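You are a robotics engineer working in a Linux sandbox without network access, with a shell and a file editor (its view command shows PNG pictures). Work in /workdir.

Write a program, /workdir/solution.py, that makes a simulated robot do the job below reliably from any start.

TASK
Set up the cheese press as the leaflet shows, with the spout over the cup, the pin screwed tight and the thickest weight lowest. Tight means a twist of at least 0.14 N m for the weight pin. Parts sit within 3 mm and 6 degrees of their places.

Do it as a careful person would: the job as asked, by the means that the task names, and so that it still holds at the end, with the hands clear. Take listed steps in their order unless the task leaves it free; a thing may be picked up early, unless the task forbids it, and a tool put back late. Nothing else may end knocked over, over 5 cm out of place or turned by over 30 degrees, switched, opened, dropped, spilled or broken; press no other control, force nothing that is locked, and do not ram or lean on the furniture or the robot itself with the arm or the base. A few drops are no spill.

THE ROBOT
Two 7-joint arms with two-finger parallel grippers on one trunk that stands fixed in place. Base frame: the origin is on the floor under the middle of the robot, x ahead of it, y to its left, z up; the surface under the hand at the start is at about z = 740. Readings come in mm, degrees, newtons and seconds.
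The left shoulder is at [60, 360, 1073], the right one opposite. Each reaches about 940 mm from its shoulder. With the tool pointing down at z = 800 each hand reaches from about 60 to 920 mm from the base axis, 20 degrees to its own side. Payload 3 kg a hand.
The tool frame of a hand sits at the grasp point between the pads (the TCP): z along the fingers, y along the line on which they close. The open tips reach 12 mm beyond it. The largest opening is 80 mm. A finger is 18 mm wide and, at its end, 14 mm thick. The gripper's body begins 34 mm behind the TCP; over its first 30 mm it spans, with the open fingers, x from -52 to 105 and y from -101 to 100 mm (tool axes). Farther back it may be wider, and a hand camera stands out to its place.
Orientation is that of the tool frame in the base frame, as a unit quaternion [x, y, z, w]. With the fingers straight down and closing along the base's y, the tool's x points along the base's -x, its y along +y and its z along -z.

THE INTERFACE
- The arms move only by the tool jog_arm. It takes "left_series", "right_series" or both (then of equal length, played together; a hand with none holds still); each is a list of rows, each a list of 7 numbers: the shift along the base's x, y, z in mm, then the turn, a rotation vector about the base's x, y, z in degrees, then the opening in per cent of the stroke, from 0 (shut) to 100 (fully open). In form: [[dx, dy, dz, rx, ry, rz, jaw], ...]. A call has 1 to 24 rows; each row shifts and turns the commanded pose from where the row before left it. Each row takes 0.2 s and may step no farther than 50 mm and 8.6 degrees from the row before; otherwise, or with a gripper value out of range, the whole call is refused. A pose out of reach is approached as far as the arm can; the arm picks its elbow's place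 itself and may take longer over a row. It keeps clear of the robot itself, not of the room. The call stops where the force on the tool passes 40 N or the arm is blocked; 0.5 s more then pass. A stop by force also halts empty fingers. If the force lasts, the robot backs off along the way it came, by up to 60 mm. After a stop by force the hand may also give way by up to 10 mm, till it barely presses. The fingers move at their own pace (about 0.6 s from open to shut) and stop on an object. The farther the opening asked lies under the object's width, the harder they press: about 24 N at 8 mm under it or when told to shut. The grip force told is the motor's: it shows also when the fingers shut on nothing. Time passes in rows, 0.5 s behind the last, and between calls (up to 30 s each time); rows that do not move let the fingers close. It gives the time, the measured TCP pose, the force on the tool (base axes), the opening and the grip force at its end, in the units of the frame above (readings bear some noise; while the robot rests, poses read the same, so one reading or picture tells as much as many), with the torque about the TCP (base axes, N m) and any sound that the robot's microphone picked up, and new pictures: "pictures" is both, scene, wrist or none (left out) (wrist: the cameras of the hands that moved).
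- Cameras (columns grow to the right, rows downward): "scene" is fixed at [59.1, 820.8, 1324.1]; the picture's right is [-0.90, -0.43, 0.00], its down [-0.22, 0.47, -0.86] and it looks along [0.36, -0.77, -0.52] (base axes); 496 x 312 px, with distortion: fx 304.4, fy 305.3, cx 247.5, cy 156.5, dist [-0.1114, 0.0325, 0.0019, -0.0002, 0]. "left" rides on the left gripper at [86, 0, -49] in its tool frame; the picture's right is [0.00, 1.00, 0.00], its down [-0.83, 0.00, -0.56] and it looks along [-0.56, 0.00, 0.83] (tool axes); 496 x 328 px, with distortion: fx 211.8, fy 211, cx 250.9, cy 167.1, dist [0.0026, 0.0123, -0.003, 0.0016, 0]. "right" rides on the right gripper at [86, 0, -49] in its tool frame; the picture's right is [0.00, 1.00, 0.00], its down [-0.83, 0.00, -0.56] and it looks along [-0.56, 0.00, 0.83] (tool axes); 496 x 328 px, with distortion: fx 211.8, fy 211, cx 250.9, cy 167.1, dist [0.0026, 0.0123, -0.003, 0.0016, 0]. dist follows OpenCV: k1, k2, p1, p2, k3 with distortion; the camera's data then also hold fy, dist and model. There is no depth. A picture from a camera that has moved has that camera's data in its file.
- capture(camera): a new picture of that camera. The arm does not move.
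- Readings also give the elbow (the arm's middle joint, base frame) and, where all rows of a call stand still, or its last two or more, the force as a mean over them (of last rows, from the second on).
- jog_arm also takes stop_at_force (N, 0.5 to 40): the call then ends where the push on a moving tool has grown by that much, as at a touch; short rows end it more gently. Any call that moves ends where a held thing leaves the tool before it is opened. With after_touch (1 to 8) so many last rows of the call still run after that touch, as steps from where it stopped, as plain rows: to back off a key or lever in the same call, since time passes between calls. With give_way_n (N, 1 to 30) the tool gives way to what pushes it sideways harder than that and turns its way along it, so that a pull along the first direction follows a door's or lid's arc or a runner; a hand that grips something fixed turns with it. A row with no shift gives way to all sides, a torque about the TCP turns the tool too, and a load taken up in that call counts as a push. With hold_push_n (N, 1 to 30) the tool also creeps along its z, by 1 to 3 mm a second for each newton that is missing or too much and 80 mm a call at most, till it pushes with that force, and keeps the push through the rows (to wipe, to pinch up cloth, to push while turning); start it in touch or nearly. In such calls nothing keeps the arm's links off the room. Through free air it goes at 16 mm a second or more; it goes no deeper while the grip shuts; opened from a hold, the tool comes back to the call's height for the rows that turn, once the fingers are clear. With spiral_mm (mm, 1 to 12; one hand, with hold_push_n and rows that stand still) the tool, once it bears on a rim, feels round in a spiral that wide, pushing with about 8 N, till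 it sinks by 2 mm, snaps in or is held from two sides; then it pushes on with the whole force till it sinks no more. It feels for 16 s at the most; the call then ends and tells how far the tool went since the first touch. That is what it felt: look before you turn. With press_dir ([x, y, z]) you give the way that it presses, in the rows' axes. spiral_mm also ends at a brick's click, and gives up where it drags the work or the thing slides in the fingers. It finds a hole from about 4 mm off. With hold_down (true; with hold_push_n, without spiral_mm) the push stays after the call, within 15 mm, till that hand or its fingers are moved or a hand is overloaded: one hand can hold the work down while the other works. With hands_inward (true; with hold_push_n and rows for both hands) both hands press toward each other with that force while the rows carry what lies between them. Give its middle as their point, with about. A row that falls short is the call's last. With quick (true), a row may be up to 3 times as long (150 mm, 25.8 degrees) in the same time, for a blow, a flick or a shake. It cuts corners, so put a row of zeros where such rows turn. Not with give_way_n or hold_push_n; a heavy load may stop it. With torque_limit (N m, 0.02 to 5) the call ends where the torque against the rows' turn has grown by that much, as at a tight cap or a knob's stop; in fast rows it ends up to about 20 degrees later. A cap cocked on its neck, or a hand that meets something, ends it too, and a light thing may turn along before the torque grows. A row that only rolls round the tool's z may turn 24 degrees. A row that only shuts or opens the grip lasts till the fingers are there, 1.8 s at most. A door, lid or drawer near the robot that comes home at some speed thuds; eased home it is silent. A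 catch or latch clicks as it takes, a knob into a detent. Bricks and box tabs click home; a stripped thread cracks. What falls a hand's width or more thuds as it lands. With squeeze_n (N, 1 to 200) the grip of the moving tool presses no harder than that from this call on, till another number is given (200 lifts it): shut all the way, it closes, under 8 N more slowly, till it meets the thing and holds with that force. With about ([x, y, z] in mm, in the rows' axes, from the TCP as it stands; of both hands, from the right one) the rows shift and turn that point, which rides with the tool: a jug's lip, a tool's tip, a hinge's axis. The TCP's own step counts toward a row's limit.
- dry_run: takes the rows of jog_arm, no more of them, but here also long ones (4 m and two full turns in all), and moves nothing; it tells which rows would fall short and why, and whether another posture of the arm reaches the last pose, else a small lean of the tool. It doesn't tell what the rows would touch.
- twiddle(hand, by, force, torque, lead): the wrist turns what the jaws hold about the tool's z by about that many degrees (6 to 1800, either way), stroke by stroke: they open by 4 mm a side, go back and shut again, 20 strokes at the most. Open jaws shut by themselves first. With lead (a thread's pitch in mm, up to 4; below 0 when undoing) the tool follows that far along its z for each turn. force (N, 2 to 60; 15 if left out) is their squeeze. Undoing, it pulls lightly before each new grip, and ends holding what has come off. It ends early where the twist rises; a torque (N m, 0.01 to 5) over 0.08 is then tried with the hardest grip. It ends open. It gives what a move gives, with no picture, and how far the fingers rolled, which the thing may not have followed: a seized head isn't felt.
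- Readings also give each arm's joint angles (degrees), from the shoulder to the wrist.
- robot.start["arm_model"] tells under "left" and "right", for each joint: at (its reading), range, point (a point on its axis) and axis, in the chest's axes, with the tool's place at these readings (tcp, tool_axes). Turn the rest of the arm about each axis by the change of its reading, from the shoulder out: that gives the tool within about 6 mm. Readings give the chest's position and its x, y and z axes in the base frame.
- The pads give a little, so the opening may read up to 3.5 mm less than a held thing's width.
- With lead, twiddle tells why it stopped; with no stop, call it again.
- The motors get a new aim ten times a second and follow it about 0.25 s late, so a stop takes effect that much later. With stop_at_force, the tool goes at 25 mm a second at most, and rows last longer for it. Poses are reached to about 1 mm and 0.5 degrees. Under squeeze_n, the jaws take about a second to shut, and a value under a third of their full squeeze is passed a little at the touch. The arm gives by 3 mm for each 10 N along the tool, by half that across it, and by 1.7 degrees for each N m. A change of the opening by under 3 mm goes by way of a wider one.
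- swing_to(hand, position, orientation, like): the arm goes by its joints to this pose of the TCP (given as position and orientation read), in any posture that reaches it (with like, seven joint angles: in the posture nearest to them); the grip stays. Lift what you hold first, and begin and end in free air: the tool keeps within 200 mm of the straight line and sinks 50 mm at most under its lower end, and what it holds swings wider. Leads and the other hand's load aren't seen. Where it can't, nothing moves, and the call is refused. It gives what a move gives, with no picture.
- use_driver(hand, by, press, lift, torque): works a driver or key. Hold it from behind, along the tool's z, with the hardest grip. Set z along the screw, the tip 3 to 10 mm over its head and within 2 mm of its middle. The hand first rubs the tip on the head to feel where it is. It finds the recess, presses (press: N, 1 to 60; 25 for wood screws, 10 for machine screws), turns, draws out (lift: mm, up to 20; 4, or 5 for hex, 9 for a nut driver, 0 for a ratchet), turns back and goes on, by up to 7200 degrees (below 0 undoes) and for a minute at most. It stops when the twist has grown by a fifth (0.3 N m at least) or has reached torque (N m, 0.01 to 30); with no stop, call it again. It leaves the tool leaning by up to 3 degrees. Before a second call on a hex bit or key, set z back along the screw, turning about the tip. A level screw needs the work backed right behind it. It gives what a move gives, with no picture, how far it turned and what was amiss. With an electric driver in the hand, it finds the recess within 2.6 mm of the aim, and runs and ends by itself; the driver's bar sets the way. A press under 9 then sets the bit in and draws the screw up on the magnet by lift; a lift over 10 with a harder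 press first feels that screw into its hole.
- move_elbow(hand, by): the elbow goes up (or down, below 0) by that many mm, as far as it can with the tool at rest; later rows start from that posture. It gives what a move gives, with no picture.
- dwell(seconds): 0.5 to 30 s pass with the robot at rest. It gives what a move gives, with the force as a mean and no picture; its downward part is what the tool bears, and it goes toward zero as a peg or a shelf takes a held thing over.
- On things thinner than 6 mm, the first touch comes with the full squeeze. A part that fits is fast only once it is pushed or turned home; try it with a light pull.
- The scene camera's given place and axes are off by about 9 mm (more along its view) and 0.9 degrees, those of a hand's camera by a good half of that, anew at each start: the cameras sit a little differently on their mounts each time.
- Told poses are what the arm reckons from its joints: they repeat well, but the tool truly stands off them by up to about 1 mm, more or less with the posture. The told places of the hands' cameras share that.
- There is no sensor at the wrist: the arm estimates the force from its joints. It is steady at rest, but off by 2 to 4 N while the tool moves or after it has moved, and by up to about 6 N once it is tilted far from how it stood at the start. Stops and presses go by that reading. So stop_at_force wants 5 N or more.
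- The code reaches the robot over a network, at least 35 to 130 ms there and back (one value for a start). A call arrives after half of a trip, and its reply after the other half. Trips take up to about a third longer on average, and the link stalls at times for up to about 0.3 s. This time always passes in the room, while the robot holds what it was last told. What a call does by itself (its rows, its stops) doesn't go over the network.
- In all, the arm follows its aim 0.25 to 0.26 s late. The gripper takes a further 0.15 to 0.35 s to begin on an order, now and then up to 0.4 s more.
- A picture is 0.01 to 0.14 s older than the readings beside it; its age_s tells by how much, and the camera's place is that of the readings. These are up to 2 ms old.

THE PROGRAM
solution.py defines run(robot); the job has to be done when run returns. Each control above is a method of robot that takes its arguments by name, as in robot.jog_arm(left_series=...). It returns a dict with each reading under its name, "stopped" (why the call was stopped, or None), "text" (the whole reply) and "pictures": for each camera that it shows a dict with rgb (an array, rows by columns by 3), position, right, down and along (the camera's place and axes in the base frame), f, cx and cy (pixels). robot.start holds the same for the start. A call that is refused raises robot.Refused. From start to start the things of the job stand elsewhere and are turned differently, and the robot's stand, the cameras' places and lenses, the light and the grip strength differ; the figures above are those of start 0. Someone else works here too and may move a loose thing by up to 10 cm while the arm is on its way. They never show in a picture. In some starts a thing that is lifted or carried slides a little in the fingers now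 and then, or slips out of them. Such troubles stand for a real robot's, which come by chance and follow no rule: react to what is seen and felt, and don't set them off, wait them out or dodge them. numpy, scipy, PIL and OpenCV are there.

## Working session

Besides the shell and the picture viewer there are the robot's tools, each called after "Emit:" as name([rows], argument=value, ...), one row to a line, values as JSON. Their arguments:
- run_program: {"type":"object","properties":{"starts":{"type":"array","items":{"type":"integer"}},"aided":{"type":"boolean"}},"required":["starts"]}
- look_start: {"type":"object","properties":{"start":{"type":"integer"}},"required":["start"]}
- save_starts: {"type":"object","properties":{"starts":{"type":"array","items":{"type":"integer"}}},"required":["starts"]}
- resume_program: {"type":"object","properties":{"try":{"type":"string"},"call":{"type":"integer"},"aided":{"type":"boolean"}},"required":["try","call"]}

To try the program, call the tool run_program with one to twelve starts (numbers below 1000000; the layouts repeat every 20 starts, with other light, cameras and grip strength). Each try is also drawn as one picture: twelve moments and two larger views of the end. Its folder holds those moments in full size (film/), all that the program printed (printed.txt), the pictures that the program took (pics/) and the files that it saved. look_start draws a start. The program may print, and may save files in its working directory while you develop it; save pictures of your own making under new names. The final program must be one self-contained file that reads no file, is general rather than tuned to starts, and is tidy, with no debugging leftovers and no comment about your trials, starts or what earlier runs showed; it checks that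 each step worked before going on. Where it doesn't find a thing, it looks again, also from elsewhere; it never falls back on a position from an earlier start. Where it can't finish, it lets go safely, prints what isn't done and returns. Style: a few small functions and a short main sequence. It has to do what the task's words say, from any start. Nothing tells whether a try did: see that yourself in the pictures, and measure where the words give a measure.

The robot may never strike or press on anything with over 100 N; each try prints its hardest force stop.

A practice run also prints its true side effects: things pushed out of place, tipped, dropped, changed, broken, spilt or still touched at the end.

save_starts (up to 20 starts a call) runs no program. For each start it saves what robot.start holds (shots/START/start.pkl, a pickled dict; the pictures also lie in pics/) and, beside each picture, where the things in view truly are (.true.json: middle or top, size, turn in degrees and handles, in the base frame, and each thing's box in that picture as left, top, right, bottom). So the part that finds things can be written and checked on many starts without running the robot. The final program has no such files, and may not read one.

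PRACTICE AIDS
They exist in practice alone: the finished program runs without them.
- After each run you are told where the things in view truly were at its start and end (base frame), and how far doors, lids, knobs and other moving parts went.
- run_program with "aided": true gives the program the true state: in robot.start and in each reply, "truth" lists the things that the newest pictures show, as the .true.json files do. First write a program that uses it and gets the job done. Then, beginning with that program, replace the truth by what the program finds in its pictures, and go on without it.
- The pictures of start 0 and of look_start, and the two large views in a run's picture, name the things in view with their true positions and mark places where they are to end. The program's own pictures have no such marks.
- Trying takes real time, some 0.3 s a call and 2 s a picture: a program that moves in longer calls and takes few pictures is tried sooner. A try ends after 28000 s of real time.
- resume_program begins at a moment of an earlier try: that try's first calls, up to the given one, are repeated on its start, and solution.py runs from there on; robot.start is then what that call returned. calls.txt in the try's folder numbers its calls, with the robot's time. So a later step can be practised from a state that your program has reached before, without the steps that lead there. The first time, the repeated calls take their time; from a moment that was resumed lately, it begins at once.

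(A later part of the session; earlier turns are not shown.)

```bash
cd /workdir && cat src/c_vision.py
```

```text
# ---------------------------------------------------------------- seeing

FOUND = .45             # the share of an outline that has to lie on edges
HUES = {'red': (-18, 12), 'wood': (17, 41), 'yellow': (41, 64), 'green': (95, 170), 'blue': (200, 240)}


class View:
    """A picture of a wrist camera, straightened, with its gradients and colours."""

    def __init__(self, arm, picture):
        self.arm, self.tool, self.gap = arm, arm.pose, arm.gap
        self.told = shift(*picture['position'])
        self.told[:3, :3] = np.transpose([picture['right'], picture['down'], picture['along']])
        self.lens = np.array([[picture['f'], 0, picture['cx']], [0, picture['fy'], picture['cy']], [0, 0, 1]])
        self.size = picture['rgb'].shape[1::-1]
        maps = cv2.initUndistortRectifyMap(self.lens, np.array(picture['dist']), None, self.lens, self.size, cv2.CV_32FC1)
        self.image = cv2.remap(picture['rgb'].astype('f4'), *maps, cv2.INTER_CUBIC, borderMode=cv2.BORDER_REPLICATE)
        smooth = cv2.GaussianBlur(self.image, (0, 0), .6)
        self.du, self.dv = cv2.Scharr(smooth, -1, 1, 0, scale=1 / 32), cv2.Scharr(smooth, -1, 0, 1, scale=1 / 32)
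        self.grain = np.percentile(np.sqrt((self.du ** 2 + self.dv ** 2).sum(2)), 35) + .2
        self.mask_fingers()

    def mask_fingers(self):
        self.frame = np.pad(np.ones((self.size[1] - 8, self.size[0] - 8), 'u1'), 4)
        self.open = self.frame.copy()
        self.mask(fingers(self.gap), self.tool)

    def from_tool(self):
        """The same picture in the tool frame, where a load stands still from one picture to the next."""
        view = copy.copy(self)
        view.told, view.open = inverse(self.tool) @ self.told, self.frame
        return view

    def mask(self, faces, pose):
        """Takes what these faces cover out of the picture's open part."""
        free = np.ones_like(self.open)
        for face in self.project(faces, pose):
            cv2.fillConvexPoly(free, np.round(face).astype('i4'), 0)
        self.open &= cv2.erode(free, np.ones((7, 7)))

    @property
    def pose(self):
        return self.told @ self.arm.mount

    def project(self, points, pose=np.eye(4)):
        """The pixels of points that are given in the frame of that pose."""
        local = moved(inverse(self.pose) @ pose, points) @ self.lens.T
        return local[..., :2] / np.maximum(local[..., 2:], 1)

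    def cells(self, pixels):
        """Row and column for each pixel; those outside the picture land on its border."""
        index = np.clip(pixels + .5, 0, np.array(self.size) - 1).astype('i4')
        return index[..., 1], index[..., 0]

    def coloured(self, colour):
        """Where the picture has this colour."""
        grey = np.median(self.image / (self.image.mean(2, keepdims=True) + 1), (0, 1))
        hue, saturation, _ = cv2.split(cv2.cvtColor(cv2.blur(self.image, (3, 3)) / grey.astype('f4'), cv2.COLOR_RGB2HSV))
        if colour == 'plain':
            return saturation < .3
        low, high = HUES[colour]
        return (saturation > .22) & ((hue - low) % 360 < high - low)

    def edge_field(self, blur):
        """The way that edges run near each pixel, as a complex number of twice their angle."""
        squares = ((self.dv - 1j * self.du) ** 2).sum(2)
        squares /= np.abs(squares) + (3 * self.grain) ** 2
        real, imaginary, weight = (cv2.GaussianBlur(part, (0, 0), blur) for part in (squares.real, squares.imag, np.abs(squares)))
        return (real + 1j * imaginary) / (weight + .3 / blur)

    def outline(self, thing, pose, others=()):
        """The edge pieces of a thing that this picture should show."""
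        eye = self.pose[None, :3, 3]
        middles, spans = thing.shape.outline(moved(inverse(pose), eye)[0])
        shown = self.open[self.cells(self.project(middles, pose))] > 0
        for other in others:
            back = inverse(other.pose)
            shown[shown] = ~other.shape.hides(moved(back, eye)[0], moved(back @ pose, middles[shown]))
        return middles[shown], spans[shown]

    def edges_near(self, middles, spans, pose, reach):
        """For edge pieces: the nearest edges in the picture, their normals, their length, and whether there are any."""
        pixels = self.project(middles, pose)
        along = self.project(middles + spans, pose) - pixels
        normal = unit(along)[:, ::-1] * [1, -1]
        offsets = np.arange(-reach - .5, reach + .51, .5)
        spots = pixels[:, None] + offsets[:, None] * normal[:, None]
        du, dv = (sum(cv2.remap(part, (spots + side * unit(along)[:, None]).astype('f4'), None, cv2.INTER_CUBIC)
                      for side in (-1.2, 0, 1.2)) / 3 for part in (self.du, self.dv))
        u, v = normal.T[:, :, None, None]
        across, lengthwise = length(u * du + v * dv), length(v * du - u * dv)
        before, here, after = across[:, :-2], across[:, 1:-1], across[:, 2:]
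        peaks = (here >= before) & (here > after) & (here > 1.8 * self.grain) & (here > 1.7 * lengthwise[:, 1:-1])
        worth = peaks * np.sqrt(here) * np.exp(-(offsets[1:-1] / reach) ** 2)
        exact = offsets[1:-1] + .25 * np.clip((after - before) / (2 * here - before - after + 1e-6), -1, 1)
        offset = (worth * exact).sum(1) / (worth.sum(1) + 1e-9)
        return pixels + offset[:, None] * normal, normal, length(along), peaks.any(1)


def pull(thing, pose, views, slack, others, pivot, reaches, calibrate=False):
    """Moves the pose (and, to calibrate, the camera on its mount) till the outline lies on the pictures' edges.

    slack says how far the pose may be off, along and about the pivot's axes; reaches, how many pixels
    away edges are sought in each round.
    """
    arm, mount = views[0].arm, views[0].arm.mount
    stiffness = 1 / np.array([*slack, 5, 5, 8, .5, .5, .5][:12 if calibrate else 6]) ** 2
    state = np.zeros(len(stiffness))
    limits = [max(2, round(.35 * thing.shape.width * view.lens[0, 0] / length(view.pose[:3, 3] - middle(thing, pose))))
              for view in views]        # a search as wide as the thing would end on its highlights

    def posed(state):
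        if calibrate:
            arm.mount = mount @ nudge(state[6:])
        return pivot @ nudge(state[:6]) @ inverse(pivot) @ pose

    def misses(state):
        trial = posed(state)
        return np.concatenate([((view.project(middles, trial) - pixels) * normals).sum(1)
                               for view, middles, pixels, normals, *_ in found])

    for number, reach in enumerate(reaches):
        now = posed(state)
        if number % 3 == 0:
            outlines = [(view, *view.outline(thing, now, others)) for view in views]
        found = [(view, middles, *view.edges_near(middles, spans, now, min(reach, limit)))
                 for (view, middles, spans), limit in zip(outlines, limits) if len(middles)]
        if not found:
            break
        weights = np.concatenate([sizes * there / np.sqrt(sizes.sum()) for *_, sizes, there in found]) * (10 if calibrate else 3)
        miss = misses(state)
        slopes = np.stack([misses(state + .01 * step) - miss for step in np.eye(len(state))], 1) / .01
        change = np.zeros(len(state))
        for scale in reach / np.array([.7, 1, 1.5, 2]):
            weighed = slopes.T * weights / (1 + ((miss + slopes @ change) / scale) ** 2) ** 2
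            change = -np.linalg.solve(weighed @ slopes + np.diag(stiffness), weighed @ miss + stiffness * state)
        state += change
    return posed(state)


def agreement(thing, pose, views, others=()):
    """The share of the outline that lies on edges in the pictures, and the outline's length in pixels."""
    matched, total = 0., 0.
    for view in views:
        middles, spans = view.outline(thing, pose, others)
        if len(middles):
            *_, sizes, there = view.edges_near(middles, spans, pose, 1)
            matched, total = matched + sizes @ there, total + sizes.sum()
    return matched / (total + 20), total


def fit(thing, pose, views, slack, others=(), pivot=None):
    """The pose that suits the pictures: one close by, unless one farther off is clearly better."""
    if pivot is None:
        pivot = pose @ shift(*thing.shape.middle)
    close, far = (pull(thing, pose, views, slack, others, pivot, reaches)
                  for reaches in ((2.5, 2, 1.5, 1.5), (8, 6, 4, 3, 2, 1.5, 1.5, 1.5)))
    return far if agreement(thing, far, views, others)[0] > agreement(thing, close, views, others)[0] + .02 else close


def middle(thing, pose):
    return moved(pose, thing.shape.middle[None])[0]


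def end_for_end(thing, pose):
    return pose @ turn(y=180) @ shift(z=-2 * thing.shape.middle[2])


def settle(thing, pose, views, others, slack=6):
    """Fits a thing that rests on something. A lean of a few degrees is taken only on good evidence."""
    spin = 6 if thing.period else .01
    if not thing.pinch and thing.name != 'base':
        return fit(thing, pose, views, [slack, slack, .1, .01, .01, spin], others)
    if thing.topples and tilt(pose) > 45:
        both = [fit(thing, end, views, [slack, slack, .5, 1, 1, 10], others, pivot=shift(*middle(thing, end)))
                for end in (pose, end_for_end(thing, pose))]
        kept, turned = (agreement(thing, end, views, others)[0] for end in both)
        return both[int(turned > kept + .02)]
    if thing.name == 'post':
        return fit(thing, levelled(pose), views, [slack, slack, .1, .4, .4, spin], others, pivot=pose)
    pose = fit(thing, pose, views, [slack, slack, slack / 2, 6, 6, spin], others)
    if tilt(pose) < min(4, 170 / thing.shape.radius):
        pose = fit(thing, levelled(pose), views, [3, 3, 1.5, .2, .2, spin], others)
    return pose


def refit_grasp(part, grasp, views):
    """The pose in the tool frame of a part that may have slid or swung, and the pictures that still hold for it."""
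    hand = Thing('fingers', Shape(fingers(views[-1].gap - 1)))
    hand.pose = np.eye(4)
    slack = 3, 1.5, 4, 1.5, 6, 3 if part.period or part.pinch[0] else .01

    if len(views) > 1:          # a wider search would end on the rim of the seat behind the part
        found = pull(part, grasp, views, slack, [hand], hand.pose, (1, 1))
    else:
        found = fit(part, grasp, views, slack, [hand], hand.pose)
    best = agreement(part, found, views[-1:], [hand])[0]
    for slide, swing in (0, 0), (7, 0), (0, 10), (0, -10), (-7, 0), (14, 0), (7, 20), (7, -20):
        if best < (.62 if len(views) > 1 else .8):
            pose = fit(part, turn(y=swing) @ grasp @ shift(z=-slide), views[-1:], slack, [hand], hand.pose)
            share = agreement(part, pose, views[-1:], [hand])[0]
            if share > best + .08:
                best, found, views = share, pose, views[-1:]
    return (found, views) if best > FOUND else (grasp, [])


@functools.cache
def template(shape, direction):
    """A few edge pieces and face points of a shape as they show from afar in one direction."""
    toward = unit(np.array(direction))
    eye = shape.middle + 400 * toward
    middles, spans = shape.outline(eye)
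    reached = np.cumsum(length(np.cross(spans, toward)))
    chosen = np.searchsorted(reached, (np.arange(36) + .5) / 36 * reached[-1])
    points = np.random.default_rng(0).permutation(shape.sparse)[:150]
    return np.stack([middles[chosen], spans[chosen], np.resize(points[~shape.hides(eye, points)], (36, 3))])


def likeness(thing, attitude, places, view, field, colour):
    """For a thing in one attitude at many places: how much of it is in view, and how well edges and colour match."""
    camera = inverse(view.pose)
    towards = np.round(2.6 * unit((view.pose[:3, 3] - places) @ attitude[:3, :3]))
    _, first, which = np.unique(towards @ [64, 8, 1], return_index=True, return_inverse=True)
    patterns = np.array([template(thing.shape, tuple(towards[i])) for i in first])
    middles, spans, points = (patterns @ (view.lens @ (camera @ attitude)[:3, :3]).T).astype('f4').swapaxes(0, 1)
    origins = (moved(camera, places) @ view.lens.T).astype('f4')[:, None]
    middles, spans, points = middles[which] + origins, spans[which], points[which, :12] + origins
    pixels = middles[..., :2] / np.maximum(middles[..., 2:], 1)
    along = np.ascontiguousarray(spans[..., :2] - pixels * spans[..., 2:]).view('c8')[..., 0]
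    cells = view.cells(pixels)
    shown = view.open[cells]
    match = (field[cells] * along.conj() / (along + 1e-9)).real * shown
    cells = view.cells(points[..., :2] / np.maximum(points[..., 2:], 1))
    return shown.mean(1), match.mean(1), view.open[cells].mean(1), (colour[cells] * view.open[cells]).mean(1)


def attitudes(thing, step, lying):
    """The ways in which a thing may rest on a flat surface."""
    spins = np.arange(0, 360, np.degrees(step / thing.shape.radius))
    if lying:
        side = shift(z=thing.shape.skin[:, 0].max()) @ turn(y=90) @ shift(*-thing.shape.middle)
        return [turn(z=spin) @ side for spin in spins[spins < 180]]
    if not thing.pinch and thing.name != 'base':
        return [turn(z=spin) for spin in spins if abs(wrapped(spin)) < 25]
    return [turn(z=spin) for spin in spins if spin <= thing.period]


def guesses(thing, views, free_places, lying):
    """The likeliest poses of a thing, each with its score, from a grid over the free places."""
    step = np.clip(thing.shape.width / 8, 6, 20)
    places = free_places(step)
    choices = attitudes(thing, step, lying)
    sums = np.zeros((4, len(choices), len(places)), 'f4')
    for view in views:
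        field, colour = view.edge_field(step / 4), view.coloured(thing.colour)
        near = cv2.dilate(view.open * colour, np.ones((2 * int(step),) * 2))
        there = view.cells(view.project(places + [0, 0, thing.shape.middle[2]]))
        inside, hopeful = view.open[there] > 0, near[there] > 0
        if thing.shape.radius > 150:
            inside = hopeful = np.ones(len(places), bool)
        sums[::2, :, inside & ~hopeful] += 1
        for number, attitude in enumerate(choices):
            if hopeful.any():
                sums[:, number, hopeful] += likeness(thing, attitude, places[hopeful] + attitude[:3, 3], view, field, colour)
    scores = sums[1] / (sums[0] + .7) * sums[3] / (sums[2] + .1)
    found = []
    for _ in range(5 + 7 * (thing.name == 'board')):
        number, place = np.unravel_index(scores.argmax(), scores.shape)
        found.append((shift(*places[place]) @ choices[number], scores[number, place]))
        alike = np.array([length(rotvec(choice @ choices[number].T)) < 25 for choice in choices])
        scores[np.ix_(alike, length(places - places[place]) < 25)] = -1
    return found
```

```bash
cd /workdir && cat src/d_arm.py src/e_plan.py
```

```text
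# ---------------------------------------------------------------- the arms

HAND = hand_points()
WRIST = np.array([(x, y, -np.sqrt(52 ** 2 - x * x) if x < 15 else .35 * x - 55)
                  for x in range(-50, 200, 10) for y in range(-120, 121, 10)])


class Arm:
    """One arm: its readings, its reach, its moves and its camera."""

    def __init__(self, robot, side):
        self.robot, self.side = robot, side
        self.sign = 1 if side == 'left' else -1
        model = robot.start['arm_model'][side]
        chest = np.array(robot.start['chest position'])
        self.home, self.limits = np.array(model['at']), np.array(model['range'])
        self.pivots, self.axes = np.array(model['point']) + chest, unit(np.array(model['axis']))
        self.home_tool = shift(*(model['tcp'] + chest))
        self.home_tool[:3, :3] = Rotation.from_matrix(np.transpose(model['tool_axes'])).as_matrix()
        self.shoulder = self.pivots[0]
        self.mount = np.eye(4)          # the camera's true place on its mount
        self.opening = 80.
        self.load = None                # the thing held
        self.grasp = None               # its pose in the tool frame
        self.grasp_views = []           # the pictures that show this pose
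        self.read(robot.start)

    def read(self, reply):
        self.pose = shift(*reply[self.side + '_position'])
        self.pose[:3, :3] = Rotation.from_quat(reply[self.side + '_orientation']).as_matrix()
        self.gap = reply[self.side + '_finger_gap']
        if self.load:
            self.load.pose = self.pose @ self.grasp
        return reply

    def chain(self, joints):
        """The joints' places and axes and the tool's poses for rows of joint angles."""
        pose = np.tile(np.eye(4), (len(joints), 1, 1))
        pivots, axes = [], []
        for pivot, axis, angles in zip(self.pivots, self.axes, (joints - self.home).T):
            pivots.append(moved(pose, pivot[None])[:, 0])
            axes.append(pose[:, :3, :3] @ axis)
            step = np.tile(np.eye(4), (len(joints), 1, 1))
            step[:, :3, :3] = Rotation.from_rotvec(angles[:, None] * axis, degrees=True).as_matrix()
            step[:, :3, 3] = pivot - step[:, :3, :3] @ pivot
            pose = pose @ step
        return np.stack(pivots, 1), np.stack(axes, 1), pose @ self.home_tool

    def bearing(self, poses):
        """The direction and distance from the shoulder, and the tool's roll from that direction."""
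        offset = poses[..., :2, 3] - self.shoulder[:2]
        direction = np.degrees(np.arctan2(offset[..., 1], offset[..., 0]))
        return direction, length(offset), wrapped(heading(poses) - direction + 45 * self.sign) - 45 * self.sign

    def reach(self, poses):
        """For tool poses, with the elbow up: the joints' degrees to spare, below 0 if out of reach."""
        direction, _, roll = self.bearing(poses)
        joints = np.tile([0., 25, 0, 105, 0, 55, 0], (len(poses), 1))
        joints[:, 0], joints[:, 6] = -self.sign * direction, self.sign * roll
        free = [0, 1, 3, 4, 5, 6]
        for _ in range(25):
            pivots, axes, tool = self.chain(joints)
            miss = np.hstack([(poses - tool)[:, :3, 3] / 300, np.radians(rotvec(poses @ inverse(tool)))])
            levers = np.cross(axes, tool[:, None, :3, 3] - pivots) / 300
            slopes = np.concatenate([levers, axes], 2)[:, free]
            step = np.linalg.solve(slopes @ slopes.swapaxes(1, 2) + 1e-3 * np.eye(6), slopes @ miss[..., None])
            joints[:, free] += np.clip(np.degrees(step[..., 0]), -15, 15)
        low = np.maximum(self.limits[:, 0] + 8, [-180, -90, -180, 36, -100, -12, -360])
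        high = np.minimum(self.limits[:, 1] - [8, 8, 8, 2, 8, 8, 12], [180, 90, 180, 180, 100, 180, 360])
        return np.where(np.abs(miss).max(1) < .005, np.minimum(joints - low, high - joints).min(1), -1)

    def bulk(self, poses):
        """For tool poses: points on the hand behind the fingers, and under the wrist and the forearm."""
        inward = unit((self.shoulder - poses[:, :3, 3]) * [1, 1, 0])
        across = np.cross([0, 0, 1], inward)
        axis = poses[:, :3, 2]
        wrist = poses[:, :3, 3] - 207 * axis + 88 * unit(np.cross(axis, across))
        frames = np.stack([inward, across, np.cross(inward, across)], 1)
        return np.hstack([moved(poses, HAND), wrist[:, None] + WRIST @ frames])

    def jog(self, rows, **options):
        """Plays rows of shifts and turns; tells why they were stopped, if they were."""
        rows = [[*map(float, row), self.opening / .8] for row in rows]
        for first in range(0, len(rows), 24):
            reply = self.read(self.robot.jog_arm(**{self.side + '_series': rows[first:first + 24]}, **options))
            if reply['stopped']:
                return reply['stopped']
        return None

    def follow(self, *poses, pace=40., **options):
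        """Moves through poses at so many mm a row."""
        rows, last = [], self.pose
        for pose in poses:
            step = np.r_[(pose - last)[:3, 3], rotvec(pose @ inverse(last))]
            count = int(max(length(step[:3]) / pace, length(step[3:]) / 8)) + 1
            rows += [step / count] * count
            last = pose
        return self.jog(rows, **options)

    def set_opening(self, opening):
        self.opening = opening
        self.jog([np.zeros(6)])

    def expect_free(self, stopped):
        """Makes sure after a move that the load is still held and that nothing was in the way."""
        if self.load and self.gap < max(1.2, self.load.pinch[2] - 6):
            lost, self.load = self.load, None
            lost.sure = False
            raise Trouble('it slipped out of the fingers')
        if stopped:
            raise Trouble('the arm was stopped: ' + stopped)

    def creep(self, goal):
        """Lines up with the goal and goes straight up or down to it, feeling for anything in the way."""
        height = (self.pose - goal)[2, 3]
        for left in np.linspace(height, 0, int(abs(height) / 60) + 2)[int(height < 0):]:
            if self.follow(raised(goal, left), pace=5, stop_at_force=7):
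                self.expect_free(None)
                self.expect_free(self.follow(raised(goal, left), pace=5, stop_at_force=7))
        self.expect_free(None)

    def take(self, part):
        """Shuts the fingers on a part and lifts it a little."""
        self.set_opening(0)
        if not max(1.2, part.pinch[2] - 6) < self.gap < part.pinch[2] + 4:
            self.set_opening(part.pinch[3])
            part.sure = False
            raise Trouble('the fingers missed it')
        self.load, self.grasp, self.grasp_views = part, inverse(self.pose) @ part.pose, []
        self.expect_free(self.follow(raised(self.pose, 30), pace=6))

    def insert(self, goal, entry):
        """Lowers the load gently; tells whether the tool got to the goal, and else draws it out again."""
        self.creep(raised(goal, entry + 4))
        stops, self.grasp_views = 0, []
        for height, pace in (max(entry - 5, -1.5), 1.3), (-1.5, 3), (-1.5, 1.3), (-1.5, 1.3):
            if stops < 2 and (self.pose - goal)[2, 3] > max(height, 2.5):
                stops += bool(self.follow(raised(goal, height), pace=pace, stop_at_force=6))
                self.expect_free(None)
        if (self.pose - goal)[2, 3] > 2.5:
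            self.creep(raised(goal, entry + 10))
            return False
        return True

    def let_go(self, slide):
        part, self.load = self.load, None
        part.pose = raised(part.pose, -slide)
        self.set_opening(part.pinch[3])
        self.creep(raised(self.pose, 70))

    def held_points(self):
        """Points on the fingers and the load, in the tool frame."""
        if not self.load:
            return finger_points(round(max(self.opening, self.gap)))
        return np.vstack([finger_points(round(self.gap)), moved(self.grasp, self.load.shape.sparse)])

    def back_off(self, heights):
        """Goes straight up till the hand is over the things round it."""
        rise = heights.headroom(self, self.pose[None], self.held_points())[0]
        if rise > 0:
            self.follow(raised(self.pose, rise), pace=8)

    def look(self):
        """Takes a picture, and measures in it how the load sits in the fingers."""
        view = View(self, self.robot.capture(camera=self.side)['pictures'][self.side])
        if self.load:
            self.grasp, self.grasp_views = refit_grasp(self.load, self.grasp, self.grasp_views[-2:] + [view.from_tool()])
            self.load.pose = self.pose @ self.grasp
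            view.mask(self.load.shape.faces, self.load.pose)
        return view

    def route(self, goal, bend=0.):
        """Poses from here to the goal round the shoulder, drawn in toward it by bend on the way."""
        ends = np.array([self.pose, goal])
        direction, distance, roll = self.bearing(ends)
        lean = [turn(z=-heading(end)) @ shift(*-end[:3, 3]) @ end for end in ends]
        change = rotvec(lean[1] @ inverse(lean[0]))
        count = int(max((apart(*ends) + 2 * abs(bend)) / 25, np.ptp(direction + roll) / 6, length(change) / 5)) + 2
        parts = np.linspace(0, 1, count)
        table = np.linspace(*np.transpose([direction, distance, roll, ends[:, 2, 3]]), count)
        return np.array([shift(*self.shoulder[:2], z) @ turn(z=angle) @ shift(radius - bend * np.sin(np.pi * part))
                         @ turn(z=spin) @ turn(*part * change) @ lean[0]
                         for part, (angle, radius, spin, z) in zip(parts, table)])

    def vantage(self, point, roll, z, aside):
        """A tool pose at that height from which the camera sees the point, so far aside of its axis, or None."""
        direction = self.bearing(shift(*point))[0]
        tools = np.array([turn(z=direction - self.sign * roll) @ turn(y=lean) @ DOWN for lean in (15, 30, 0, 45, -15)])
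        eyes, sights = tools[:, :3, :3] @ [86, 0, -49], tools[:, :3, :3] @ [-.53, aside, .85]
        tools[:, :3, 3] = point - eyes + sights * (z + eyes[:, 2:] - point[2]) / sights[:, 2:]
        return next(iter(tools[self.reach(tools) > 8]), None)


# ---------------------------------------------------------------- choosing grips and ways

MARGINS = (2, 4, 6, 9, 13, 20)
CRAMP = np.array([np.inf, 12, 5, 2.5, 1, .4, 0])        # the cost of keeping only so many of the margins
SPINS = np.arange(0, 360, 5)
TURNS = np.array([turn(z=spin) for spin in SPINS])
PITCHES = (0, 10, -10, 20, -20, 30, -30, 42, -42, 65, -65)
LOOK = 85.                                              # how far over its goal the hand takes its first look


class Heights:
    """The height of some things over each square mm of the table, widened by each of the margins."""

    def __init__(self, things):
        top = np.full((1400, 1900), TABLE, 'f4')
        for thing in things:
            points = moved(thing.pose, thing.shape.skin)
            np.maximum.at(top.ravel(), self.cells(points), points[:, 2].astype('f4'))
        self.layers = []
        for width in range(1, MARGINS[-1] + 1):
            top = cv2.dilate(top, cv2.getStructuringElement(cv2.MORPH_CROSS if width % 3 != 2 else cv2.MORPH_RECT, (3, 3)))
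            if width in MARGINS:
                self.layers.append(top.ravel())

    @staticmethod
    def cells(points):
        return np.clip(points[..., :2] + [150.5, 950.5], 0, [1399, 1899]).astype(int) @ [1900, 1]

    def at(self, points, layer=0):
        return self.layers[layer][self.cells(points)]

    def rise(self, points, layers=slice(None)):
        """How far each set of points has to rise to be clear, for each margin."""
        cells = self.cells(points)
        return np.array([(layer[cells] - points[..., 2]).max(-1) for layer in self.layers[layers]])

    def headroom(self, arm, tools, held):
        """How far tool poses have to rise for travel, with the points that are held in the tool frame."""
        points = np.hstack([arm.bulk(tools), moved(tools, held)])
        return np.maximum(self.rise(points, slice(-1, None))[0] + 16, TABLE + 95 - points[..., 2].min(1))


def grips(part, pitches=PITCHES):
    """Tool poses in a part's frame, in families that differ by a turn about its axis, the straightest first."""
    radius, height, width, _ = part.pinch
    for pitch in pitches:
        steep = abs(pitch) > 40
        if part.topples or not steep:
            back = -np.sign(pitch) * max(0, 16.5 - width / 2) * steep
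            tips = 12 * np.cos(np.radians(pitch)) + 9 * np.sin(np.radians(abs(pitch)))
            for flip in (0, 180)[:1 + bool(radius)]:
                yield pitch, TURNS @ shift(0, radius, height + tips - 12) @ turn(z=flip) @ shift(back) @ turn(y=-pitch) @ DOWN


def strain(arm, part, pose, tools, heights):
    """How awkward it is to hold a part at a pose with each tool pose: inf if out of reach or blocked."""
    direction, _, roll = arm.bearing(tools)
    cost = (tilt(tools @ DOWN) / 16) ** 2 + (roll / 110) ** 2 + (12 * tools[:, 2, 1]) ** 2 / 4
    cost[(tools[:, 1, 3] * arm.sign < -260) | (tools[:, 2, 2] > -.3)] = np.inf
    spare = arm.reach(tools)
    cost[spare < 0] = np.inf
    live = np.isfinite(cost)
    if live.any():
        tools, tips = tools[live], finger_points(part.pinch[3])
        body = (heights.rise(arm.bulk(tools)) < -2).sum(0)
        jaws = (heights.rise(moved(tools, tips)) < 1).sum(0)
        held = moved(inverse(tools) @ pose, part.shape.sparse[::3])
        held = np.hstack([held, np.broadcast_to(tips[::5], (len(tools), *tips[::5].shape))])
        spare = np.minimum(spare[live], arm.reach(raised(tools, np.maximum(heights.headroom(arm, tools, held), LOOK))))
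        cost[live] += CRAMP[body] + CRAMP[jaws] / 2 + np.where(spare < 0, np.inf, 4 * np.exp(-spare / 8))
    return cost


def clear_of(part, family):
    """Which grips of a family keep the hand off the part itself."""
    rest = Thing(part.name, part.shape)
    rest.pose = shift(500, 0, TABLE + 200)
    tools = rest.pose @ family
    points = moved(tools, np.vstack([HAND, finger_points(part.pinch[3])]))
    by_spout = (part.name == 'tray') & (family[:, 0, 3] < -45)
    return (Heights([rest]).rise(points, slice(1))[0] < 1) & ~by_spout


def best_grip(arms, part, start, goal, heights, pitches=PITCHES):
    """The cost, the arm and the grip that take a part best from one pose to another."""
    paired = (SPINS[:, None] - SPINS) % (part.period or 5) == 0
    best = np.inf, None, None
    for pitch, family in grips(part, pitches):
        if tilt(start) < 45 and (pitch / 16) ** 2 > best[0]:
            break
        for arm in arms:
            taking = strain(arm, part, start, start @ family, heights) + (arm.sign * start[1, 3] < 0)
            if np.isfinite(taking).any():
                giving = strain(arm, part, goal, goal @ family, heights)
                costs = taking + np.where(paired, giving, np.inf).min(1)
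                if costs.min() < best[0]:
                    costs[~clear_of(part, family)] = np.inf
                if costs.min() < best[0]:
                    best = costs.min(), arm, family[costs.argmin()]
    return best


def best_way(arm, goal, heights):
    """Poses that take the hand and its load over the things to the goal."""
    best, way, held = np.inf, None, arm.held_points()
    for bend in (0, 60, -60, 130, 220):
        poses = arm.route(goal, bend)
        least = poses[:, 2, 3] + np.maximum(heights.headroom(arm, poses, held), 0)
        steps = np.abs(np.subtract.outer(*[np.arange(len(poses))] * 2))
        poses[:, 2, 3] = (least - 15 * np.maximum(steps - 2, 0)).max(1)
        cost = poses[:, 2, 3].max() + abs(bend) / 2 + 1000 * (arm.reach(poses) < 0).sum()
        if cost < best:
            best, way = cost, poses
        if best < max(arm.pose[2, 3], goal[2, 3], way[0, 2, 3], way[-1, 2, 3]) + 30:
            break
    return way
```

```bash
cd /workdir && cat src/f_bench.py src/g_job.py
```

```text
# ---------------------------------------------------------------- moving and looking at the table

SURVEY = [(330, 470, 0), (340, 170, 25), (720, 170, 0), (760, 480, -30)]       # x, y to the arm's side, roll
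HIGH = 1070.            # the hand passes over everything here


class Bench:
    """The robot with what it knows of the table."""

    def __init__(self, robot):
        self.robot, self.kit = robot, Kit()
        self.arms = [Arm(robot, 'right'), Arm(robot, 'left')]
        self.press = [self.kit.base]        # the parts that are in place

    def heights(self, *but):
        return Heights(self.kit.known(*but))

    def holder(self):
        """The arm that holds something, if one does."""
        return next((arm for arm in self.arms if arm.load), None)

    def others(self, thing):
        """The things on the table that may hide this one."""
        return self.kit.known(thing, *[arm.load for arm in self.arms])

    # -- moving

    def travel(self, arm, goal):
        """Takes the hand to the goal, or as near over it as is roomy; the other hand makes way first."""
        for other in self.arms:
            if other is not arm and other.sign * other.pose[1, 3] < 480:
                self.park(other)
        self.go(arm, goal)

    def park(self, arm):
        self.go(arm, shift(400, 540 * arm.sign, 1130) @ DOWN)

    def go(self, arm, goal):
        way = best_way(arm, goal, self.heights(arm.load))
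        if apart(arm.pose, way[0]) > 3:
            arm.expect_free(arm.follow(way[0], pace=20))
        arm.expect_free(arm.follow(*way[1:]))
        if apart(arm.pose, way[-1]) > 8 or angle_between(arm.pose, way[-1]) > 4:
            raise Trouble('the arm fell short of its goal')

    def approach(self, arm, thing, aim, hover):
        """Comes down to so far over aim(), refitting the thing on the way; tells whether the aim has held."""
        planned, views = aim(), []
        self.travel(arm, raised(planned, hover + 45))
        while True:
            views = views[-1:] + [arm.look()]
            if not self.confirm(thing, views):
                self.find_again(thing)
                return False
            if len(views) == 1 and not self.undisturbed(views, thing):
                return False
            if apart(aim(), planned) > 8 or angle_between(aim(), planned) > 6:
                return False
            above = (arm.pose - aim())[2, 3] - hover
            if above < 10:
                return True
            arm.creep(raised(aim(), hover if above < 80 else hover + 45))

    def view_from(self, arm, point, roll, z=HIGH, aside=0):
        """A picture of the point in a list, which is empty if the hand can't get there."""
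        tool = arm.vantage(np.array(point, float), roll, z, aside)
        if tool is None:
            return []
        self.travel(arm, tool)
        return [arm.look()]

    def views_of(self, pose, rolls=(-40, 30, 100), z=HIGH):
        """Pictures of a place from several sides, by the nearest free hand."""
        arm = max((arm for arm in self.arms if not arm.load), key=lambda arm: arm.sign * pose[1, 3])
        arm.opening = 80.
        return [view for roll in rolls for view in self.view_from(arm, (*pose[:2, 3], TABLE + 30), roll, z)]

    def overview(self, twist=0):
        return [view for arm in self.arms[::-1] if not arm.load for x, y, roll in SURVEY
                for view in self.view_from(arm, (x, arm.sign * y, TABLE), roll + twist)]

    # -- finding

    def put(self, thing, pose):
        """Notes where a thing is; the base takes along what is built on it."""
        if thing is self.kit.base:
            for part in self.press[1:]:
                part.pose = pose @ inverse(thing.pose) @ part.pose
        thing.pose, thing.sure = pose, True

    def confirm(self, thing, views):
        """Refits a thing; tells whether the newest picture allows for it being about where it was."""
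        if thing in self.kit.boards:
            return True
        others = self.others(thing)
        if thing in self.press:
            pose = fit(thing, thing.pose, views, [4, 4, 1.5, .2, .2, 2 if thing.period else .01], others)
        else:
            pose = settle(thing, thing.pose, views, others)
        share, size = agreement(thing, pose, views[-1:], others)
        if size > 120 and share < FOUND:
            return False
        if agreement(thing, pose, views, others)[1] > 120:
            self.put(thing, pose)
        return True

    def undisturbed(self, views, but):
        """Tells whether the loose things in view have stayed; notes the new places of those that haven't."""
        stayed = True
        for thing in self.others(but):
            if thing.pinch and thing not in self.press + self.kit.posts:
                before, others = thing.pose, self.others(thing)
                share, size = agreement(thing, before, views, others)
                if size > 150 and share < .3 and self.search(thing, views, near=True):
                    stayed &= apart(before, thing.pose) < 10
        return stayed

    def free_places(self, thing, near, step):
        """Points where a thing may rest: anywhere near its last place, or else on the open table and the boards."""
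        places = np.stack(np.meshgrid(np.arange(*AREA[:2], step), np.arange(*AREA[2:], step), TABLE), -1).reshape(-1, 3)
        boards = [board for board in self.kit.boards if board.pose is not None]
        if near:
            places = places[length((places - thing.pose[:3, 3])[:, :2]) < 240]
            under = boards if thing is self.kit.base else self.others(thing)
        elif thing.name == 'board':
            room = np.minimum(places[:, :2] - AREA[::2], AREA[1::2] - places[:, :2]).min(1)
            return places[np.all([room > 150] + [length(places - board.pose[:3, 3]) > 280 for board in boards], 0)]
        else:
            places, under = places[self.heights(thing, *boards).at(places, 3) <= TABLE], boards
        places[:, 2] = Heights(under).at(places)
        return places

    def search(self, thing, views, near=False, likely=()):
        """Looks for a thing in pictures, at the likely poses too; tells whether it was found."""
        others = [other for other in self.others(thing) if thing is not self.kit.base or other not in self.press]
        places = functools.partial(self.free_places, thing, near)
        scored = [guess for lying in (False, True)[:1 + thing.topples] for guess in guesses(thing, views, places, lying)]
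        poses = [pose for pose, score in scored if score >= .6 * max(score for _, score in scored)]
        twins = [middle(other, other.pose) for other in others if other.name == thing.name]
        best, found = FOUND + .15 * (len(views) < 2), None
        for pose in [*likely, *poses]:
            pose = settle(thing, pose, views, others, 12)
            share = agreement(thing, pose, views, others)[0]
            if share > best and all(length((middle(thing, pose) - twin)[:2]) > 25 for twin in twins):
                best, found = share, pose
        thing.sure = found is not None
        if thing.sure:
            self.put(thing, found)
        return thing.sure

    def find_again(self, thing, likely=()):
        """Looks for a thing round its last place, then all over the table."""
        if thing.pose is not None and self.search(thing, self.views_of(thing.pose), True, [thing.pose, *likely]):
            return
        if not self.search(thing, self.overview(twist=45)):
            raise Trouble(f'the {thing.name} was not found')

    def calibrate(self, arm):
        """Learns the camera's place on the hand from pictures of the base, taken from all round."""
        base = self.kit.base
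        for _ in range(3):
            centre = base.pose[:3, 3] + [0, 0, 50]
            views = [view for roll, aside in ((-75, .5), (-10, -.5), (50, .5), (110, 0), (165, -.5))
                     for view in self.view_from(arm, centre, roll, 1020, aside)]
            start = shift(*base.pose[:2, 3], TABLE) @ turn(z=heading(base.pose))
            pose = pull(base, start, views, [10, 10, 1, .05, .05, 5], (), start, (12, 12, 8, 6, 4, 3, 2, 1.5, 1.5), True)
            if len(views) > 2 and min(agreement(base, pose, [view])[0] for view in views) > .55:
                self.put(base, pose)
                return views
            arm.mount = np.eye(4)
            self.find_again(base)
        raise Trouble('the cameras could not be calibrated')

    def survey(self):
        """Calibrates the cameras and finds the things; what is missed is looked for again in its turn."""
        kit = self.kit
        for arm in self.arms:
            arm.follow(raised(arm.pose, max(0, HIGH - arm.pose[2, 3])))
        views = self.overview()
        if not self.search(kit.base, views):
            self.find_again(kit.base)
        views += [view for arm in self.arms for view in self.calibrate(arm)][::2]
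        for view in views:
            view.mask_fingers()
        self.search_rest(views)
        if not all(thing.sure for thing in kit.things if thing not in kit.holders):
            self.search_rest(views + self.overview(twist=45))

    def search_rest(self, views):
        kit = self.kit
        for thing in kit.things:
            if not thing.sure and thing not in kit.holders and self.search(thing, views):
                if thing in kit.posts and tilt(thing.pose) < 10:
                    foot = shift(*middle(thing, thing.pose)[:2], TABLE + BOARD)
                    thing.pose = kit.holders[kit.posts.index(thing)].pose = foot


# ---------------------------------------------------------------- the job

TWIST = .3              # N m to which the pin is screwed
ASIDE = [(0, 0)] * 3 + [(1.2, 0), (-1.2, 0), (0, 1.2), (0, -1.2)]       # where a seat is tried
AWKWARD = 14            # a grip that costs more is worth changing on the way


class Step(typing.NamedTuple):
    """A part, the thing that it is set by, and its seat there."""
    part: Thing
    support: Thing
    seat: np.ndarray
    entry: float = 0        # how far over its seat it begins to enter
    slide: float = 0        # how far over its seat the hand has to let it go
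    play: float = 6         # how far aside it may seem to be; most seats leave no play at all

    def goal(self):
        return self.support.pose @ self.seat @ shift(z=self.slide)

    def met(self):
        off = inverse(self.support.pose @ self.seat) @ self.part.pose
        spin = wrapped(heading(off), self.part.period or 1)
        return length(off[:2, 3]) < self.play and -10 < off[2, 3] < 4 and tilt(off) < 4.5 and abs(spin) < 4.5


def leaflet_steps(kit):
    thick, medium, thin = kit.weights
    return [Step(kit.cup, kit.base, shift(CUP_RING, 0, 3.5), 4, play=2.6),
            *[Step(post, kit.base, shift(x, y, 28), 22) for post, (x, y) in zip(kit.posts, SOCKETS)],
            Step(kit.tray, kit.base, shift(z=50), 4, play=2.6),
            Step(kit.mould, kit.tray, shift(z=3.5), 10, play=2.6),
            Step(kit.follower, kit.mould, shift(z=55), 25),
            Step(kit.pusher, kit.follower, shift(z=10), 24),
            Step(kit.plate, kit.base, shift(z=159), 41),
            Step(kit.pin, kit.plate, shift(z=40), 6),
            Step(thick, kit.plate, shift(z=14), 77, slide=16),
            Step(medium, kit.plate, shift(z=44), 47),
            Step(thin, kit.plate, shift(z=62), 29)]


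def spare_steps(bench, part):
    """Steps that set a part down where there is room for it, those near the press first."""
    kit, heights = bench.kit, bench.heights(part)
    if part in kit.posts:
        steps = [Step(part, holder, shift(), 20) for holder in kit.holders if holder.pose is not None
                 and heights.at(holder.pose[:3, 3]) < holder.pose[2, 3] + 30]
    else:
        steps = [Step(part, board, shift(x, y, BOARD) @ turn(z=spin)) for board in kit.boards if board.sure
                 for x in (-90, 0, 90) for y in (-90, 0, 90) for spin in range(0, part.period or 1, 90)]
        steps = [step for step in steps if heights.rise(moved(step.goal(), part.shape.sparse))[-2] < 1]
    return sorted(steps, key=lambda step: apart(step.goal(), kit.base.pose))


def plan(bench, step):
    """The step to take now, with its arm and grip: the step itself, or a stop on the way to change the grip."""
    part, heights = step.part, bench.heights(step.part)
    cost, arm, grip = best_grip(bench.arms, part, part.pose, step.goal(), heights)
    for stop in spare_steps(bench, part) if cost > AWKWARD else ():
        if best_grip(bench.arms, part, stop.goal(), step.goal(), heights)[0] < AWKWARD - 4:
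            first = best_grip(bench.arms, part, part.pose, stop.goal(), heights)
            if first[0] < cost - 4:
                return stop, *first[1:]
    if arm is None:
        raise Trouble(f'the {part.name} is out of reach')
    return step, arm, grip


def pick(bench, step):
    """Takes up a step's part; gives the step for which it is held."""
    part = step.part
    if tilt(part.pose) > 45:        # only close pictures tell its ends apart
        bench.confirm(part, bench.views_of(part.pose, (-70, -10, 50, 110, 160), TABLE + 130))
    for _ in range(4):
        now, arm, grip = plan(bench, step)
        if part is bench.kit.plate and now is step:       # in the hand it will hide the press
            bench.confirm(step.support, bench.view_from(arm, step.goal()[:3, 3] - [0, 0, 100], 30))
        arm.opening = part.pinch[3]
        if bench.approach(arm, part, lambda: part.pose @ grip, 35):
            arm.creep(part.pose @ grip)
            arm.take(part)
            return now
    raise Trouble(f'the {part.name} does not stay where it is seen')


def best_spin(bench, arm, step):
    """The turn about its own axis in which the held part is set down best, or None."""
    part = step.part
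    spins = TURNS[SPINS % (part.period or 5) == 0]
    costs = strain(arm, part, step.goal(), step.goal() @ spins @ inverse(arm.grasp), bench.heights(part))
    return spins[costs.argmin()] if np.isfinite(costs).any() else None


def place(bench, arm, step):
    """Sets the held part into its seat, lets go and measures where it stands."""
    def aim():
        return shift(*aside) @ step.goal() @ spin @ inverse(arm.grasp)

    entry = step.entry - step.slide
    for aside in ASIDE:
        spin = best_spin(bench, arm, step)
        if spin is None:
            raise Trouble(f'the {step.part.name} cannot be set down from this grip')
        if bench.approach(arm, step.support, aim, entry + 8) and arm.insert(aim(), entry):
            arm.let_go(step.slide)
            step.part.sure = bench.confirm(step.part, [arm.look()])
            return
    raise Trouble('it does not go in')


def grip_pin(bench):
    """Puts the open fingers round the pin on the plate, straight from above."""
    pin, plate = bench.kit.pin, bench.kit.plate
    seat = shift(z=(inverse(plate.pose) @ pin.pose)[2, 3])
    _, arm, grip = best_grip(bench.arms, pin, plate.pose @ seat, plate.pose @ seat, bench.heights(pin), pitches=[0])
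    if arm is None:
        raise Trouble('the pin is out of reach')
    arm.opening = pin.pinch[3]
    if not bench.approach(arm, plate, lambda: plate.pose @ seat @ grip, 35):
        raise Trouble('the plate has moved')
    arm.creep(plate.pose @ seat @ grip)
    return arm


def tighten(bench):
    """Screws the pin home."""
    pin, plate = bench.kit.pin, bench.kit.plate
    arm = grip_pin(bench)
    for _ in range(4):
        reply = arm.read(bench.robot.twiddle(hand=arm.side, by=1800, force=20, torque=TWIST, lead=1.25))
        if 'torque asked' in reply['text']:
            break
    else:
        raise Trouble('the pin does not get tight')
    arm.creep(raised(arm.pose, 45))
    views = [arm.look()]
    bench.confirm(plate, views)
    pin.pose = plate.pose @ shift(z=33)
    if not bench.confirm(pin, views) or apart(pin.pose, plate.pose @ shift(z=33)) > 3.5:
        raise Trouble('the pin is not screwed home')
    pin.pose = plate.pose @ shift(z=33)


def carry_out(bench, step):
    """Brings a part to its seat from wherever it is."""
    part = step.part
    if not part.sure:
        bench.find_again(part, likely=[step.support.pose @ step.seat])
    while bench.holder() or not step.met():
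        now = step if bench.holder() else pick(bench, step)
        place(bench, bench.holder(), now)
        if not part.sure or now is step and not step.met():
            raise Trouble(f'the {part.name} does not sit in its place')
    if part is bench.kit.pin:
        tighten(bench)
    bench.press.append(part)


def set_aside(bench):
    """Puts down whatever a hand still holds."""
    arm = bench.holder()
    if arm:
        step = next((step for step in spare_steps(bench, arm.load) if best_spin(bench, arm, step) is not None), None)
        if step is None:
            raise Trouble(f'there is no room for the {arm.load.name}')
        place(bench, arm, step)


def persist(bench, step):
    """Tries a step a few times, backing off after each trouble."""
    for tries_left in range(5, -1, -1):
        try:
            if tries_left == 2:
                set_aside(bench)
            return carry_out(bench, step)
        except (Trouble, bench.robot.Refused) as trouble:
            print(f'{step.part.name}: {trouble}')
            for arm in bench.arms:
                arm.back_off(bench.heights(arm.load))
    raise Trouble(f'the {step.part.name} could not be put in place')


def inspect(bench, steps):
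    """Looks at the finished press from several sides."""
    views = bench.views_of(bench.kit.base.pose)
    amiss = [step.part.name for step in steps if not (bench.confirm(step.part, views) and step.met())]
    print('Not seen in place: ' + ', '.join(amiss) if amiss else 'The press is set up.')


def run(robot):
    bench = Bench(robot)
    steps = leaflet_steps(bench.kit)
    try:
        bench.survey()
        for step in steps:
            persist(bench, step)
        inspect(bench, steps)
    except (Trouble, robot.Refused) as trouble:
        print(f'Stopped: {trouble}. Not done:', ', '.join(step.part.name for step in steps if step.part not in bench.press))
    try:
        set_aside(bench)
        for arm in bench.arms:
            bench.park(arm)
    except (Trouble, robot.Refused) as trouble:
        print('The hands could not be cleared:', trouble)
```

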